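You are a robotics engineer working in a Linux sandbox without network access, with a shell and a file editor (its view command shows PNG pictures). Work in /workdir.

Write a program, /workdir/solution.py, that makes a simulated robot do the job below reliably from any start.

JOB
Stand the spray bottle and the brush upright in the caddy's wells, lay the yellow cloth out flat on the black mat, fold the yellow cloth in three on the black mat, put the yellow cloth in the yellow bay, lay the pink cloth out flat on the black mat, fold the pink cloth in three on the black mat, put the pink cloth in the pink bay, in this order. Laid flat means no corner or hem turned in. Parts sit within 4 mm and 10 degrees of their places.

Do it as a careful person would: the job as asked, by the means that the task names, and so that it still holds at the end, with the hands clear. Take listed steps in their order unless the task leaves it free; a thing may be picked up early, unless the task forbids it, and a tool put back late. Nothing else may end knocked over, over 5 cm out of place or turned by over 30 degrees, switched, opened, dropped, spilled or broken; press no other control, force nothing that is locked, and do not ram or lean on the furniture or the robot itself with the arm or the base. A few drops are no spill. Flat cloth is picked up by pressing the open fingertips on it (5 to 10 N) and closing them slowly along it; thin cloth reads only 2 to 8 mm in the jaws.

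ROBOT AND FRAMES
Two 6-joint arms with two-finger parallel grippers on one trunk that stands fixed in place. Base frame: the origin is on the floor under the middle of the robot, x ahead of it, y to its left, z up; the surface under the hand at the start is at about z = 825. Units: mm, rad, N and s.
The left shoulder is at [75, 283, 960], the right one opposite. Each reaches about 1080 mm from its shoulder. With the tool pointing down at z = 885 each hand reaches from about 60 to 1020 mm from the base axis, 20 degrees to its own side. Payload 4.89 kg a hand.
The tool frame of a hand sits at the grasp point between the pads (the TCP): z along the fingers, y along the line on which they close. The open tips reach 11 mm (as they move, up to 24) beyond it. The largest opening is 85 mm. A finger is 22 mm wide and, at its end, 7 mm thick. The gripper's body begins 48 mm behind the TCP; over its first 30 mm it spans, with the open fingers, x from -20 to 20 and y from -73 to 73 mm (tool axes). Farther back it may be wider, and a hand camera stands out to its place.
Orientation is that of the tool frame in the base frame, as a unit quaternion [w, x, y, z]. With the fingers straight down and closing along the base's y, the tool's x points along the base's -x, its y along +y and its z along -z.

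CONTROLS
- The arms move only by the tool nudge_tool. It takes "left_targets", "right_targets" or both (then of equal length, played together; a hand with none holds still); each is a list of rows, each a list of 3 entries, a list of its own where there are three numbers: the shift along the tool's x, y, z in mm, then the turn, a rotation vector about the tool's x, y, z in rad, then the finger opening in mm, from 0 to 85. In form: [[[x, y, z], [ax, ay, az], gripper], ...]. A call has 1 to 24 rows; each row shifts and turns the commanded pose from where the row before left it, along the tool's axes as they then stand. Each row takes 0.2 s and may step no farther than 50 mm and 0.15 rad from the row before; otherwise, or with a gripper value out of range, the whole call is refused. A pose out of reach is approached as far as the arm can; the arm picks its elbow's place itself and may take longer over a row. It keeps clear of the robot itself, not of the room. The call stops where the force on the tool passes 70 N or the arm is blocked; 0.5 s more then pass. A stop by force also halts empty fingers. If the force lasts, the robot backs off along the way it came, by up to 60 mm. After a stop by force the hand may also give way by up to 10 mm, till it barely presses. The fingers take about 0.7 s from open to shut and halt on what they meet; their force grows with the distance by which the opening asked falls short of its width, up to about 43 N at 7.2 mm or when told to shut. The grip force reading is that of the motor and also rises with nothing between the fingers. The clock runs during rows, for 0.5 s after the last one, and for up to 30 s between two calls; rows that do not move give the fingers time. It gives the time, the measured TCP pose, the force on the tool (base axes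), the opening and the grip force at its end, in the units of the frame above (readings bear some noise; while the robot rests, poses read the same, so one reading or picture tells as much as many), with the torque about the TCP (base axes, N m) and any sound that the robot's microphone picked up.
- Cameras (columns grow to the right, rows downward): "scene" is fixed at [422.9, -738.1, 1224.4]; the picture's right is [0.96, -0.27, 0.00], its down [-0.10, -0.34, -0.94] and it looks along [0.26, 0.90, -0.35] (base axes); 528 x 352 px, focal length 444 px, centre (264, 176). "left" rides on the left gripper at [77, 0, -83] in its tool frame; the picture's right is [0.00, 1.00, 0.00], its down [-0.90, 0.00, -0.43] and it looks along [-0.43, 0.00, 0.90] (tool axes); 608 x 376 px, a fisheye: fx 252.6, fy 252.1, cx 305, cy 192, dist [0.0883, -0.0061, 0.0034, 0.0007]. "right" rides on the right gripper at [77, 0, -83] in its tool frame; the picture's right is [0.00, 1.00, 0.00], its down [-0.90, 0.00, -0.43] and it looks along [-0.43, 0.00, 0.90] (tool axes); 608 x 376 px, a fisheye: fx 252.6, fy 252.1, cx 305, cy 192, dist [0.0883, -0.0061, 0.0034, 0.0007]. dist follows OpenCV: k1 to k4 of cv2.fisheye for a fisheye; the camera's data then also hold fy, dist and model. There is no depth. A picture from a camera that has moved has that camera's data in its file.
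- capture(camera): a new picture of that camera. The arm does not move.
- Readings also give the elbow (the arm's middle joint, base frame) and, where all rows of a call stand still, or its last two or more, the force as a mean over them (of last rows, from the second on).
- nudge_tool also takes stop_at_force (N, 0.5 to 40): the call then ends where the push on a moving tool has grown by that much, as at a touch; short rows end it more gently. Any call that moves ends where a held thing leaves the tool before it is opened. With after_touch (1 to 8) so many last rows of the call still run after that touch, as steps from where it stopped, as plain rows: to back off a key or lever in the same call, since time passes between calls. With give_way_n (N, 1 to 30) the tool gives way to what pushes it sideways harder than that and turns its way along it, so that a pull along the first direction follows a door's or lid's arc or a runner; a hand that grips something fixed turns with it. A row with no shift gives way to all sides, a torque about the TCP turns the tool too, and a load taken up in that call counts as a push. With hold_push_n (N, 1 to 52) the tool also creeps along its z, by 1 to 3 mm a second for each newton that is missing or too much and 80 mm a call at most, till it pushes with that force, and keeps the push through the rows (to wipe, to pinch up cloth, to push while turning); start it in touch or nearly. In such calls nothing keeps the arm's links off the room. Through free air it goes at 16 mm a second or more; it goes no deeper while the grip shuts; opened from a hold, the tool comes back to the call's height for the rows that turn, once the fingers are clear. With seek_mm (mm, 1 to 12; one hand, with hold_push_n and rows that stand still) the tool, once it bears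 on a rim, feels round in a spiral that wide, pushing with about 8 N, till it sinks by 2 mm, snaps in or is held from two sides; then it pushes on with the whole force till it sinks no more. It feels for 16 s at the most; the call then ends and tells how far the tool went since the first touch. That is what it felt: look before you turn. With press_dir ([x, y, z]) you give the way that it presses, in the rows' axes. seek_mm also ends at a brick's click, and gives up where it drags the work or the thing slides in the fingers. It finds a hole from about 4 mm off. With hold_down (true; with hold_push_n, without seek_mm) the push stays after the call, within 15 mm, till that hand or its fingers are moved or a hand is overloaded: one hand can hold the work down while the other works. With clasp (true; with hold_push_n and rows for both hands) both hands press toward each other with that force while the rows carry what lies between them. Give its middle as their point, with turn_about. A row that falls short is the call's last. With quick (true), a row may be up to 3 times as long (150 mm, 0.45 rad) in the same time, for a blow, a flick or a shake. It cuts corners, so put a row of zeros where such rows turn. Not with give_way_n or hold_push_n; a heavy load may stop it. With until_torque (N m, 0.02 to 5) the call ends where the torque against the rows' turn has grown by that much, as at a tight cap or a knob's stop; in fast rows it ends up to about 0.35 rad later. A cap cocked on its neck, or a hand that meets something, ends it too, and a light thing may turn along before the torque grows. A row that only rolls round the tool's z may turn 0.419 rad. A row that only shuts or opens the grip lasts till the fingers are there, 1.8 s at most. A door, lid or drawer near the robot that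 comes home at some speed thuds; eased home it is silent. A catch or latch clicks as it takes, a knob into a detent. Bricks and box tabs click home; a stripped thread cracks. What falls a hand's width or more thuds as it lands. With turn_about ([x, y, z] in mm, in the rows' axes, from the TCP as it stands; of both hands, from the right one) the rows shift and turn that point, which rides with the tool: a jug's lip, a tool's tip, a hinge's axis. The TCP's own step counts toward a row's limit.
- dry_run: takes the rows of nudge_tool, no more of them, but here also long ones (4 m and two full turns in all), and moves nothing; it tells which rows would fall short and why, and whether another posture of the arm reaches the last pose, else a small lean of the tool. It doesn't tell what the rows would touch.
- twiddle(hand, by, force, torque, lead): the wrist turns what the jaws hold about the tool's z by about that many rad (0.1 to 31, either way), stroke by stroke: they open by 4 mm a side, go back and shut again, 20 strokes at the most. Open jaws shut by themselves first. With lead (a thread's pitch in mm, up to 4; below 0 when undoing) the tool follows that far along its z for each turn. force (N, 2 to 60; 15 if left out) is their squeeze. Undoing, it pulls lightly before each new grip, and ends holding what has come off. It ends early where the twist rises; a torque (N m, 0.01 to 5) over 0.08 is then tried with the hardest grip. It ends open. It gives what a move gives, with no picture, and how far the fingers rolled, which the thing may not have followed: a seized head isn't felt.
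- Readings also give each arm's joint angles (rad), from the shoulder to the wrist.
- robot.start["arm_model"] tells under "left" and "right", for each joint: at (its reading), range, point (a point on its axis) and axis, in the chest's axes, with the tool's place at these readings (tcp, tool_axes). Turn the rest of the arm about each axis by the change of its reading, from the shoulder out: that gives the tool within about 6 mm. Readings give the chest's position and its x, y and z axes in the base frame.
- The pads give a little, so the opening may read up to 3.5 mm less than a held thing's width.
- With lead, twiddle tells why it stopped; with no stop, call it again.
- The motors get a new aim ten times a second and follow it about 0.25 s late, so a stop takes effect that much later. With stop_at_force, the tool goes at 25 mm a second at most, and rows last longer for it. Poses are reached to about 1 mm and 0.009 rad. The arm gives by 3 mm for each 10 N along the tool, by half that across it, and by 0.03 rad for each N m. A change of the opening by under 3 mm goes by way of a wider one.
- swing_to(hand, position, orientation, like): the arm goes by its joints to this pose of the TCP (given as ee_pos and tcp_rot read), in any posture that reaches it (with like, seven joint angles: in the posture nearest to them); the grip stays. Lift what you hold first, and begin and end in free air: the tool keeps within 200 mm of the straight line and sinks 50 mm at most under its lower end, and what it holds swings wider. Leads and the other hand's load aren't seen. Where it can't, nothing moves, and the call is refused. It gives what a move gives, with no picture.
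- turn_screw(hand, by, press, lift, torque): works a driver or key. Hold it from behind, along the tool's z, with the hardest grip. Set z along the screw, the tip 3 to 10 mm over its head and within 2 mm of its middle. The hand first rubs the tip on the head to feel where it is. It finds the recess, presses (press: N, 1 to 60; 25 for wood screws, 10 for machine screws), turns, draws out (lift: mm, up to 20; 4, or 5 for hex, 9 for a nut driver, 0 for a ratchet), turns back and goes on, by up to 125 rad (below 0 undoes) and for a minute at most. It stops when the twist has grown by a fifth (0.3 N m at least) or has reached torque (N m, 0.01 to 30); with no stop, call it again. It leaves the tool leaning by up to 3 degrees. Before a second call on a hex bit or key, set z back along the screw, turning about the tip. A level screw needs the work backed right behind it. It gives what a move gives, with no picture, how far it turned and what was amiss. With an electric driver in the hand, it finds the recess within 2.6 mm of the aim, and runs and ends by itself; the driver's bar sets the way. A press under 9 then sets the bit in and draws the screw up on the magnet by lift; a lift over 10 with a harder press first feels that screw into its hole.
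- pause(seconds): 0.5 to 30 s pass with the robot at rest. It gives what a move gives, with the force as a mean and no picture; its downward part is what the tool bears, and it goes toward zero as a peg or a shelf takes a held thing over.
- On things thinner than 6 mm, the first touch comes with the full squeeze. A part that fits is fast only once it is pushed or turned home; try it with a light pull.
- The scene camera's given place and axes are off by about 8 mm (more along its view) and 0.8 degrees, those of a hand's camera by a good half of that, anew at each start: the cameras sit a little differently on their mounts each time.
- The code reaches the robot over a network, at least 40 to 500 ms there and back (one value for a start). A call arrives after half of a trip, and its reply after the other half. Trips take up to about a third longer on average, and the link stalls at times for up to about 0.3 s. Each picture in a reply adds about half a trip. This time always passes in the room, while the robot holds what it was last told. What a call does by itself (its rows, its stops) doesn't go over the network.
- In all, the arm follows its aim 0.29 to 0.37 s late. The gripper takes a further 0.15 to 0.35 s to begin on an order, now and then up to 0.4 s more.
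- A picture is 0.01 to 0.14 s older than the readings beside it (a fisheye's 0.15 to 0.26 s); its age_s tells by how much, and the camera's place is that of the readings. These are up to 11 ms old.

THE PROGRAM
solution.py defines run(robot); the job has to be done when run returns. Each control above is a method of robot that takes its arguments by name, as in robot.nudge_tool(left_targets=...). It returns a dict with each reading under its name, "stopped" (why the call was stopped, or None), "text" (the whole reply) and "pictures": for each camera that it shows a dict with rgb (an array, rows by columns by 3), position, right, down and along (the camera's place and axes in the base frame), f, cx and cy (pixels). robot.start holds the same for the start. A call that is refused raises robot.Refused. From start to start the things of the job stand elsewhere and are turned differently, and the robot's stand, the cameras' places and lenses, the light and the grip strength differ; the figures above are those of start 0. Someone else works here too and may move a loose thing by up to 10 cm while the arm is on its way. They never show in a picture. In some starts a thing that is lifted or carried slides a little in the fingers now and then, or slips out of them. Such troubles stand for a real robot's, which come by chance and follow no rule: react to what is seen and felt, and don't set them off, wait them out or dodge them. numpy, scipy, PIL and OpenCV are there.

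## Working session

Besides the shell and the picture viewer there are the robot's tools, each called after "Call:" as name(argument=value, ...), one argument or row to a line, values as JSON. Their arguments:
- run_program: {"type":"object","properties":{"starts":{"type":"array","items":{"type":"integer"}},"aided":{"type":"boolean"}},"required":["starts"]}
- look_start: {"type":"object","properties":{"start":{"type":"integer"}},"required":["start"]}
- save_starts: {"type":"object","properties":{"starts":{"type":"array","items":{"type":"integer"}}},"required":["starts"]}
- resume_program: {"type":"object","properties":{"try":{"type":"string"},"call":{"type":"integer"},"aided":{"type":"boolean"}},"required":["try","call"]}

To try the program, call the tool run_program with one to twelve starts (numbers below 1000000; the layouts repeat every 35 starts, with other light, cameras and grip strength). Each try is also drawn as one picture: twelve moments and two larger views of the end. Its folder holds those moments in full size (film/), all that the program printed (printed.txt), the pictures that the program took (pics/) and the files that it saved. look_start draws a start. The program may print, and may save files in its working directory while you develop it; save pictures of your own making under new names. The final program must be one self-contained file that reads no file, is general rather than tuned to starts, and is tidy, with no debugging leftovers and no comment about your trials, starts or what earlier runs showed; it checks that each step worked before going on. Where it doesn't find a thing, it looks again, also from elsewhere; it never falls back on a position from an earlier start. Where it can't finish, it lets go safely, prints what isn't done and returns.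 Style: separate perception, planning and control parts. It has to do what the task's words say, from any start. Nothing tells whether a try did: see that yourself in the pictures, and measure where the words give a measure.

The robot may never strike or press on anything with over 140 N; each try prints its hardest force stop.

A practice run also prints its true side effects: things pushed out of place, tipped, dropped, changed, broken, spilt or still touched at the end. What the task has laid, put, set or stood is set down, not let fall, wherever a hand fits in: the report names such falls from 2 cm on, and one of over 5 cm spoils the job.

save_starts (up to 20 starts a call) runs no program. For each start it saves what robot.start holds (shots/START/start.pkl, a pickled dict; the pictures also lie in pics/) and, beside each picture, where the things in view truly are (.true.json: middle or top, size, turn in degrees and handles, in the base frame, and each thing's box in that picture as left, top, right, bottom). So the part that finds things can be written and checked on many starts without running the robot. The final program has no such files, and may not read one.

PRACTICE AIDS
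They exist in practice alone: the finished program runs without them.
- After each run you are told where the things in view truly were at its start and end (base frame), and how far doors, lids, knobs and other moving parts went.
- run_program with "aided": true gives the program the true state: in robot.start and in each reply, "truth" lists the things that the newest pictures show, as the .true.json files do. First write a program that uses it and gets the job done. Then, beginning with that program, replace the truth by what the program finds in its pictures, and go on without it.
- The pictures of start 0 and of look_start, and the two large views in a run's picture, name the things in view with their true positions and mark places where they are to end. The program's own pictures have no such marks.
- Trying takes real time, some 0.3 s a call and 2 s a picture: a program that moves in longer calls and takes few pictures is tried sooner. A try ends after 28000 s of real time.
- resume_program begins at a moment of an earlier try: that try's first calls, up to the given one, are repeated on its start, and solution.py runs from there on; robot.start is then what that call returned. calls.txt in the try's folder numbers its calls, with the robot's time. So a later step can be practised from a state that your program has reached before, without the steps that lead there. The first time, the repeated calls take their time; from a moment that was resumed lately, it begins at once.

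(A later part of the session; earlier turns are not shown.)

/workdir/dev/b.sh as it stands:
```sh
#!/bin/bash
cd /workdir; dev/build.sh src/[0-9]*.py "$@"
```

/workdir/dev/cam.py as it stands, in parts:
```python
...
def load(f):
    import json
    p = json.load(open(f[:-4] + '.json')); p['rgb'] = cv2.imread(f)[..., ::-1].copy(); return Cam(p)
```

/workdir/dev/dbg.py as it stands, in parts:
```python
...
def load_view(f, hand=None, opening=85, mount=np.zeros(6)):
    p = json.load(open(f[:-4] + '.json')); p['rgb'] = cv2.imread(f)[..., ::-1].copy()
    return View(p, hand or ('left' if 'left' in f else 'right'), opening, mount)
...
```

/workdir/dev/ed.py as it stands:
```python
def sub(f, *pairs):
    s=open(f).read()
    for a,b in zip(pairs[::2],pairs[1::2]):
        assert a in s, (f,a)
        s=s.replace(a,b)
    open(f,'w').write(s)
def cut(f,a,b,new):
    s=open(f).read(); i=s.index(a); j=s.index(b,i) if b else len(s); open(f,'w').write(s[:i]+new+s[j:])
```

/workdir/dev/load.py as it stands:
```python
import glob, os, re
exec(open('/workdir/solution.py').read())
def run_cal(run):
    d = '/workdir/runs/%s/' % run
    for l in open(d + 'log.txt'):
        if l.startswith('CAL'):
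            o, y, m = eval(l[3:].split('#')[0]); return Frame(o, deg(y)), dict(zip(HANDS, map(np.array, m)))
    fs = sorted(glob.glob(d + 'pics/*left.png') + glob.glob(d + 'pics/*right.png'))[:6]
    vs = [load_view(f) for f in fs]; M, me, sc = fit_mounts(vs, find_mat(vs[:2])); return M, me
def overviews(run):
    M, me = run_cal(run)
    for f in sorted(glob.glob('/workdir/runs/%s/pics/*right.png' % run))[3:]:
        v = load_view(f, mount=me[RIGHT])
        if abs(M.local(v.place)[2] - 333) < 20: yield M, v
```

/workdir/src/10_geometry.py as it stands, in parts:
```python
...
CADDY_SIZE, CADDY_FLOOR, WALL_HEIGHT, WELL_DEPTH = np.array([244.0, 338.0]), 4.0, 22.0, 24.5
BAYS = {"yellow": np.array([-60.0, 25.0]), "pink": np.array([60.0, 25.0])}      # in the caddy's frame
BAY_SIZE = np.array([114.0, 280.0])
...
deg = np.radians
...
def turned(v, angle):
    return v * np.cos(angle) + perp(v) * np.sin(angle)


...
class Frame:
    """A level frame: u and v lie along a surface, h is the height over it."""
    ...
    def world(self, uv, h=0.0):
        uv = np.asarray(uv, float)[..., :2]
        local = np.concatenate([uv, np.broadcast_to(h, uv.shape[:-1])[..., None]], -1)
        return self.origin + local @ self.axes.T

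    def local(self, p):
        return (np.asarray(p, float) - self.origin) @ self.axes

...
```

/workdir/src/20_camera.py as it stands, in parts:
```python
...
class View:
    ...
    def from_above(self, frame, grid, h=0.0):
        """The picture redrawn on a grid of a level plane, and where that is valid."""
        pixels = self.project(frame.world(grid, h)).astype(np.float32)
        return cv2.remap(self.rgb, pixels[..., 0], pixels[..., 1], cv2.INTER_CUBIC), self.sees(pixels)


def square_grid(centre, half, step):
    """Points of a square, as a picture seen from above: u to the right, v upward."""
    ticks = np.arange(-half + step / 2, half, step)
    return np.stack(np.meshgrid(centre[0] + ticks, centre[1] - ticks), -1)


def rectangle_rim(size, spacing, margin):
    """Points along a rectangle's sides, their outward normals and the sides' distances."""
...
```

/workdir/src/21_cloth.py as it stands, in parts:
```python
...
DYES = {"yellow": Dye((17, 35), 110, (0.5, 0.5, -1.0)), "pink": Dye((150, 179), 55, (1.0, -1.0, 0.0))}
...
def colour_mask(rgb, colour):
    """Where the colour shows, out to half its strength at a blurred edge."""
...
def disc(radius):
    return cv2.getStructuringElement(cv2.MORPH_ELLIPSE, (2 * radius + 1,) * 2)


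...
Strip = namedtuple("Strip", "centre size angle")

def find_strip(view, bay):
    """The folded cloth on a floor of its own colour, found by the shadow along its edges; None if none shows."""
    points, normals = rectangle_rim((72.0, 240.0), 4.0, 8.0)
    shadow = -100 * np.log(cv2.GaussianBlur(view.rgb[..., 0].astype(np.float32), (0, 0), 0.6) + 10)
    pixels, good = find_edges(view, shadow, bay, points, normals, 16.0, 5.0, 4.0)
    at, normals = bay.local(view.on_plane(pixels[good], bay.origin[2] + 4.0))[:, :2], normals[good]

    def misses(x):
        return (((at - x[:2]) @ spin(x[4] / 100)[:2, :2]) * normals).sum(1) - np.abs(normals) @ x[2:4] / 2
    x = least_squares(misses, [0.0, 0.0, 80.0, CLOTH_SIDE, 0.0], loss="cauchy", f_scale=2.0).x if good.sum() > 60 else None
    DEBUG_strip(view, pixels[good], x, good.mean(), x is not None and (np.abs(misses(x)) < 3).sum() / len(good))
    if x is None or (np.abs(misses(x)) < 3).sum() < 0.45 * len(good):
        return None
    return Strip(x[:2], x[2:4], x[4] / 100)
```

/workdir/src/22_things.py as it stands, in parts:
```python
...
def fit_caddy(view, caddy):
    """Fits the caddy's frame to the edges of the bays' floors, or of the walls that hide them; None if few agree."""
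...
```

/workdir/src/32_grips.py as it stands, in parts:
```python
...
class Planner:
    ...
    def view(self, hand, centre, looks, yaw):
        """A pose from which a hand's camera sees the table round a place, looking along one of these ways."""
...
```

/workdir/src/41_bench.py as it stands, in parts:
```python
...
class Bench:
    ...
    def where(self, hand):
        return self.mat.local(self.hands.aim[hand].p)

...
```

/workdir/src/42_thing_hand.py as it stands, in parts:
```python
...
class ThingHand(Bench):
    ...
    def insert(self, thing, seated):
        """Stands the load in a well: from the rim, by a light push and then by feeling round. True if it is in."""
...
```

```bash
cd /workdir && python3 - <<'E'
import sys; sys.path.insert(0,'dev')
from ed import *
f='src/21_cloth.py'
cut(f,'def find_strip',None,'''class BayPicture:
    """A bay and its surroundings from above, a pixel to the millimetre. Its floor has the colour of its cloth,
    so the cloth is found by what has changed since a picture of the empty bay."""

    HALF = 190

    def __init__(self, view, bay):
        self.bay, self.grid = bay, square_grid((0, 0), self.HALF, 1.0)
        self.rgb, self.seen = view.from_above(bay, self.grid, 3.0)
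        self.wall_tops = view.from_above(bay, self.grid, WALL_HEIGHT)[0]
        self.light = np.log(cv2.GaussianBlur(self.rgb.astype(np.float32), (0, 0), 1.2) + 10)

    def strip(self, empty):
        """The folded cloth, found by the shadow along its edges; None if no strip of the right size shows."""
        change, best = (self.light - empty.light)[..., 0], (0.0, None)
        ticks = self.grid[0, :, 0]
        for angle in deg(np.arange(-12, 12.1, 1.0)):
            turn = cv2.getRotationMatrix2D((self.HALF - 0.5,) * 2, -np.degrees(angle), 1.0)
            upright = cv2.warpAffine(change, turn, change.shape)[::-1]
            sides, side_steps = paired_edges(ticks, upright[np.abs(ticks) < 105].mean(0), 56, (66, 96))
            between = (ticks > sides[0] + 8) & (ticks < sides[1] - 8)
            ends, end_steps = paired_edges(ticks, upright[:, between].mean(1), 139, (232, 262))
            steps = np.r_[side_steps, end_steps]
            if steps @ (1, 1, 0.3, 0.3) > best[0]:
                strip = Strip(turned(np.array([sides.mean(), ends.mean()]), angle), np.r_[np.diff(sides), np.diff(ends)], angle)
                best = (steps @ (1, 1, 0.3, 0.3), strip, steps, sides)
        DEBUG_strip(best)
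        return best[1] if best[1] and best[2].min() > 0.0015 else None

    def over_walls(self, colour):
        """Along how many millimetres the bay's walls are covered with the colour."""
        points, normals = rectangle_rim(BAY_SIZE + 5, 1.0, 0.0)
        across = points[:, None] + normals[:, None] * np.arange(-3, 4)[:, None]
        cols, rows = np.int32(self.HALF + across[..., 0]), np.int32(self.HALF - across[..., 1])
        hue, saturation, _ = cv2.split(cv2.cvtColor(self.wall_tops[rows, cols], cv2.COLOR_RGB2HSV))
        dye = DYES[colour]
        return ((hue > dye.hues[0]) & (hue < dye.hues[1]) & (saturation > 0.8 * dye.saturation)).all(1).sum()

    def likely_cloth(self, empty, colour):
        """Places that have the colour, in the base frame: first those round which most has changed."""
        seen = self.seen & empty.seen
        change = self.light - empty.light
        change = np.abs(change - np.median(change[seen], 0)).max(-1) * seen
        coloured = cv2.erode(np.uint8(colour_mask(self.rgb, colour) & seen), disc(6))
        evidence = (cv2.GaussianBlur(np.minimum(change, 0.2), (0, 0), 22) * coloured)[::12, ::12].ravel()
        order = np.argsort(-evidence)
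        return self.bay.world(self.grid[::12, ::12].reshape(-1, 2)[order[evidence[order] > 0.01]])


def paired_edges(ticks, profile, reach, widths):
    """Where a profile rises most and, so much farther on, falls most; and by how much a millimetre."""
    slope = gaussian_filter1d(profile, 1.5, order=1)
    width = ticks[None] - ticks[:, None]
    allowed = (ticks[:, None] > -reach) & (ticks[None] < reach) & (width >= widths[0]) & (width <= widths[1])
    low, high = np.unravel_index(np.argmax(np.where(allowed, slope[:, None] - slope[None], -np.inf)), width.shape)
    return ticks[[low, high]], np.array([slope[low], -slope[high]])
''')
E
dev/b.sh dev/{dbg,e14}.py; cat > dev/t5.py <<'E'
exec(open('/workdir/dev/load.py').read())
import pickle,sys
os.chdir('/tmp')
D = pickle.load(open('/workdir/dev/bay_%s.pkl'%sys.argv[1],'rb')); last={}; empty={}; R=[]
log=lambda *a: None
def DEBUG_strip(b): global B; B=b
for r,c,f,me,o,y,t in D:
    v = load_view(f, mount=me); k=fit_caddy(v,last.get(r) or Frame(o,y)) or Frame(o,y); last[r]=k
    bay=Frame(k.world(BAYS[c]),k.yaw); P=BayPicture(v,bay)
    tc=bay.local(Frame(Frame(o,y).world(BAYS[c]),y).world(t[:2]))[:2]
    if t[0]<-100: empty[r,c]=P; print(r[-4:],c[0],'empty walls',P.over_walls(c)); continue
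    s=P.strip(empty[r,c]); lk=P.likely_cloth(empty[r,c],c)
    print(r[-4:],c[0], s and (s.centre.round(1), s.size, round(np.degrees(s.angle))), 'T',tc.round(1),'steps',(B[2]*1000).round(1),B[3],'walls',P.over_walls(c), len(lk), bay.local(lk[:2])[:,:2].round().tolist())
    if s and abs(tc[0])<20: R.append(np.r_[tc, s.centre, s.size])
R=np.array(R); print('err',(R[:,2:4]-R[:,:2]).mean(0),(R[:,2:4]-R[:,:2]).std(0))
A=np.c_[np.ones(len(R)),R[:,4]-82]; w=np.linalg.lstsq(A,R[:,0]-R[:,2],rcond=None)[0]; print(w,(A@w-R[:,0]+R[:,2]).std())
E
python3 dev/t5.py 019
```

```text
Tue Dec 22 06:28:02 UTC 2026
1120 y empty walls 0
1120 y (array([ 2.5, -7.5]), array([ 80., 246.]), 0) T [ 5.4 -2.2] steps [20.3 48.3 52.6 18.2] [-37.5  42.5] walls 0 200 [[-22.0, -15.0], [-21.0, -26.0]]
1120 y (array([ 0.5, -5. ]), array([ 86., 245.]), 0) T [ 3.7 -0.5] steps [32.9 34.8 46.1 20.3] [-42.5  43.5] walls 0 201 [[3.0, -50.0], [14.0, -62.0]]
1120 p empty walls 0
1120 p (array([19.6, -7.7]), array([ 74., 251.]), 7) T [ 8.1 -8.8] steps [ 1.9 47.7 15.6 11. ] [-18.5  55.5] walls 0 185 [[-21.0, -75.0], [-22.0, -62.0]]
1120 p (array([14.5, -4. ]), array([ 83., 248.]), 6) T [ 6.  -6.4] steps [ 2.7 42.1  8.1 19.8] [-27.5  55.5] walls 0 188 [[-21.0, -62.0], [-10.0, -62.0]]
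1121 y empty walls 0
1121 y (array([-1. , -2.5]), array([ 83., 252.]), 0) T [-1.2 -2.1] steps [17.3 32.  32.4 53.8] [-42.5  40.5] walls 0 188 [[-21.0, -86.0], [-21.0, -98.0]]
1121 y (array([-2. , -1.5]), array([ 85., 250.]), 0) T [-1.8 -1.4] steps [15.2 29.2 30.9 59.2] [-44.5  40.5] walls 0 182 [[-21.0, -98.0], [-22.0, -87.0]]
1123 y empty walls 0
1123 y (array([ 2., -2.]), array([ 83., 249.]), 0) T [ 1.  -3.5] steps [ 5.5 49.7 27.2 51.8] [-39.5  43.5] walls 0 190 [[-22.0, -98.0], [-22.0, -87.0]]
1123 y (array([ 6. , -1.1]), array([ 75., 249.]), -1) T [ 0.4 -2.5] steps [ 6.6 37.2 31.4 42.7] [-31.5  43.5] walls 0 194 [[-22.0, -99.0], [-9.0, -98.0]]
1123 p empty walls 0
1123 p (array([5.5, 4. ]), array([ 78., 251.]), 0) T [7.  1.1] steps [ 9.8 60.9 20.1 39.9] [-33.5  44.5] walls 0 187 [[-10.0, -38.0], [-9.0, -26.0]]
1123 p (array([10.,  3.]), array([ 67., 251.]), 0) T [4.9 0.7] steps [13.3 54.3 25.5 62.3] [-23.5  43.5] walls 0 185 [[-9.0, -39.0], [-10.0, -51.0]]
1129 y empty walls 0
1129 y (array([-2.5,  0.9]), array([ 90., 257.]), 3) T [0.4 2. ] steps [25.7 49.5 54.  58.9] [-47.5  42.5] walls 0 192 [[-33.0, -99.0], [38.0, 69.0]]
1129 p empty walls 0
1129 p (array([ 8.5, -5. ]), array([ 82., 253.]), 0) T [ 6.2 -2.9] steps [ 8.2 68.  57.3 31.3] [-32.5  49.5] walls 0 183 [[-10.0, -87.0], [-9.0, -98.0]]
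1129 p (array([ 7.4, -3.1]), array([ 78., 253.]), -1) T [ 5.3 -1.8] steps [ 8.3 72.4 44.6 37. ] [-31.5  46.5] walls 0 200 [[-10.0, -87.0], [2.0, -87.0]]
1131 y empty walls 0
1131 y (array([-2. , -2.5]), array([ 77., 252.]), 1) T [ 0.7 -3.8] steps [40.6 41.5 24.1 50.1] [-40.5  36.5] walls 0 198 [[27.0, 58.0], [27.0, 69.0]]
1131 y (array([-3.4, -3.1]), array([ 76., 253.]), 1) T [-0.2 -4.4] steps [31.2 44.3 30.5 64.5] [-41.5  34.5] walls 0 193 [[-22.0, -86.0], [-10.0, -86.0]]
1131 p empty walls 0
1133 y empty walls 0
1133 y (array([-0.5,  1. ]), array([ 78., 247.]), -1) T [-2.9  1.6] steps [25.7 63.1 38.5 41.9] [-39.5  38.5] walls 0 193 [[-21.0, -98.0], [27.0, -74.0]]
1133 y (array([2. , 0.5]), array([ 75., 248.]), 0) T [-1.9  0.8] steps [16.9 78.4 43.4 45.7] [-35.5  39.5] walls 0 194 [[-21.0, -86.0], [-21.0, -98.0]]
1133 p empty walls 0
1133 p (array([11.5, -4.3]), array([ 83., 240.]), 6) T [-38.2 -10.1] steps [39.5  3.5 16.1 12.6] [-30.5  52.5] walls 149 186 [[-10.0, -51.0], [-22.0, -63.0]]
1140 y empty walls 0
1140 y (array([ 3. , -1.5]), array([ 77., 256.]), 0) T [ 4.2 -3.1] steps [ 9.5 68.2 50.3 46. ] [-35.5  41.5] walls 0 196 [[-21.0, -86.0], [2.0, 69.0]]
1140 y (array([ 1., -1.]), array([ 77., 255.]), 0) T [ 3.1 -2.9] steps [27.2 61.6 43.5 55.2] [-37.5  39.5] walls 0 195 [[14.0, -50.0], [14.0, -62.0]]
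1140 p empty walls 0
1140 p (array([2. , 2.5]), array([ 83., 252.]), 0) T [4.2 0.4] steps [16.1 78.8 28.4 71.3] [-39.5  43.5] walls 0 195 [[-9.0, -74.0], [-10.0, -86.0]]
1140 p (array([0.5, 1.5]), array([ 82., 250.]), 0) T [2.7 0.4] steps [16.  60.5 33.6 69.1] [-40.5  41.5] walls 0 189 [[-9.0, -74.0], [-9.0, -86.0]]
1142 y empty walls 0
1142 y (array([1., 0.]), array([ 81., 253.]), 0) T [-2.8 -0.5] steps [19.4 66.3 62.4 75.1] [-39.5  41.5] walls 0 196 [[-22.0, 70.0], [-22.0, 82.0]]
1142 y (array([6.5, 0. ]), array([ 72., 251.]), 0) T [-2.8 -0.2] steps [10.8 45.7 58.2 71.2] [-29.5  42.5] walls 0 189 [[-10.0, -63.0], [-9.0, -74.0]]
1142 p empty walls 0
1142 p (array([5. , 0.3]), array([ 75., 248.]), -2) T [ 0.2 -1.7] steps [17.  68.2 34.4 45.8] [-32.5  42.5] walls 0 198 [[-22.0, 69.0], [-22.0, 57.0]]
1148 y empty walls 0
1148 y (array([6. , 0.9]), array([ 87., 255.]), -1) T [ 5.1 -1.7] steps [ 39.7  41.4  30.4 103.8] [-37.5  49.5] walls 0 180 [[-10.0, -87.0], [-10.0, -75.0]]
1148 y (array([4. , 1.9]), array([ 89., 253.]), -1) T [ 4.1 -0.5] steps [ 41.9  48.3  50.8 106.4] [-40.5  48.5] walls 0 178 [[3.0, -62.0], [3.0, -50.0]]
1152 y empty walls 0
1152 y (array([ 7. , -2.5]), array([ 83., 252.]), 0) T [ 7.9 -1. ] steps [24.1 28.9 40.1 48.1] [-34.5  48.5] walls 0 183 [[3.0, 70.0], [2.0, 57.0]]
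1152 y (array([ 5.5, -2.5]), array([ 88., 252.]), 0) T [ 6.  -0.8] steps [36.  19.3 47.2 54.6] [-38.5  49.5] walls 0 186 [[3.0, -50.0], [2.0, -39.0]]
1152 p empty walls 0
1152 p (array([5.5, 1.5]), array([ 78., 254.]), 0) T [6.6 2.4] steps [15.6 64.2 45.3 57.1] [-33.5  44.5] walls 0 198 [[-9.0, -74.0], [-10.0, -86.0]]
1152 p (array([-1. , -0.5]), array([ 85., 252.]), 0) T [0.5 0.5] steps [51.3 23.7 53.3 38.9] [-43.5  41.5] walls 0 182 [[-9.0, 94.0], [-10.0, 82.0]]
err [1.1  0.26] [3.87 1.99]
[-0.48  0.35] 3.402414651134207
```

```bash
cd /workdir && sed -i 's/56, (66, 96))/56, (76, 96))/' src/21_cloth.py && dev/b.sh dev/{dbg,e14}.py && sed -i 's/if s and abs(tc\[0\])<20:/if s and abs(tc[0])<20 and (r[-4:],c)!=("1120","pink"):/' dev/t5.py && python3 dev/t5.py 019 | grep -v empty | cut -c1-120 | grep '1120 p\|1123\|1133\|1142\|err\|^\['
```

```text
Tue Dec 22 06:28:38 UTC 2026
1120 p (array([17.4, -7.7]), array([ 76., 250.]), 6) T [ 8.1 -8.8] steps [ 2.1 46.4 14.5 10.6] [-21.5  54.5] walls 0 185
1120 p (array([14.5, -4. ]), array([ 83., 248.]), 6) T [ 6.  -6.4] steps [ 2.7 42.1  8.1 19.8] [-27.5  55.5] walls 0 188
1123 y (array([ 2., -2.]), array([ 83., 249.]), 0) T [ 1.  -3.5] steps [ 5.5 49.7 27.2 51.8] [-39.5  43.5] walls 0 190 [
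1123 y (array([ 5.5, -1.1]), array([ 76., 249.]), -1) T [ 0.4 -2.5] steps [ 4.4 37.2 31.6 42.2] [-32.5  43.5] walls 0 19
1123 p (array([5.5, 4. ]), array([ 78., 251.]), 0) T [7.  1.1] steps [ 9.8 60.9 20.1 39.9] [-33.5  44.5] walls 0 187 [[-
1123 p (array([4., 3.]), array([ 79., 251.]), 0) T [4.9 0.7] steps [ 3.5 54.3 20.2 46.5] [-35.5  43.5] walls 0 185 [[-9.
1133 y (array([-0.5,  1. ]), array([ 78., 247.]), -1) T [-2.9  1.6] steps [25.7 63.1 38.5 41.9] [-39.5  38.5] walls 0 19
1133 y (array([1.5, 0.5]), array([ 76., 248.]), 0) T [-1.9  0.8] steps [13.6 78.4 43.4 45.7] [-36.5  39.5] walls 0 194 [
1133 p (array([11.5, -4.3]), array([ 83., 240.]), 6) T [-38.2 -10.1] steps [39.5  3.5 16.1 12.6] [-30.5  52.5] walls 149
1142 y (array([1., 0.]), array([ 81., 253.]), 0) T [-2.8 -0.5] steps [19.4 66.3 62.4 75.1] [-39.5  41.5] walls 0 196 [[-
1142 y (array([-1.5,  0. ]), array([ 88., 251.]), 0) T [-2.8 -0.2] steps [ 8.  45.7 53.5 65.6] [-45.5  42.5] walls 0 189
1142 p (array([4.5, 0.3]), array([ 76., 248.]), -2) T [ 0.2 -1.7] steps [14.7 68.2 34.1 45.5] [-33.5  42.5] walls 0 198 
err [-0.09  0.15] [2.38 2.01]
[0.16 0.12] 2.3154141331126517
```

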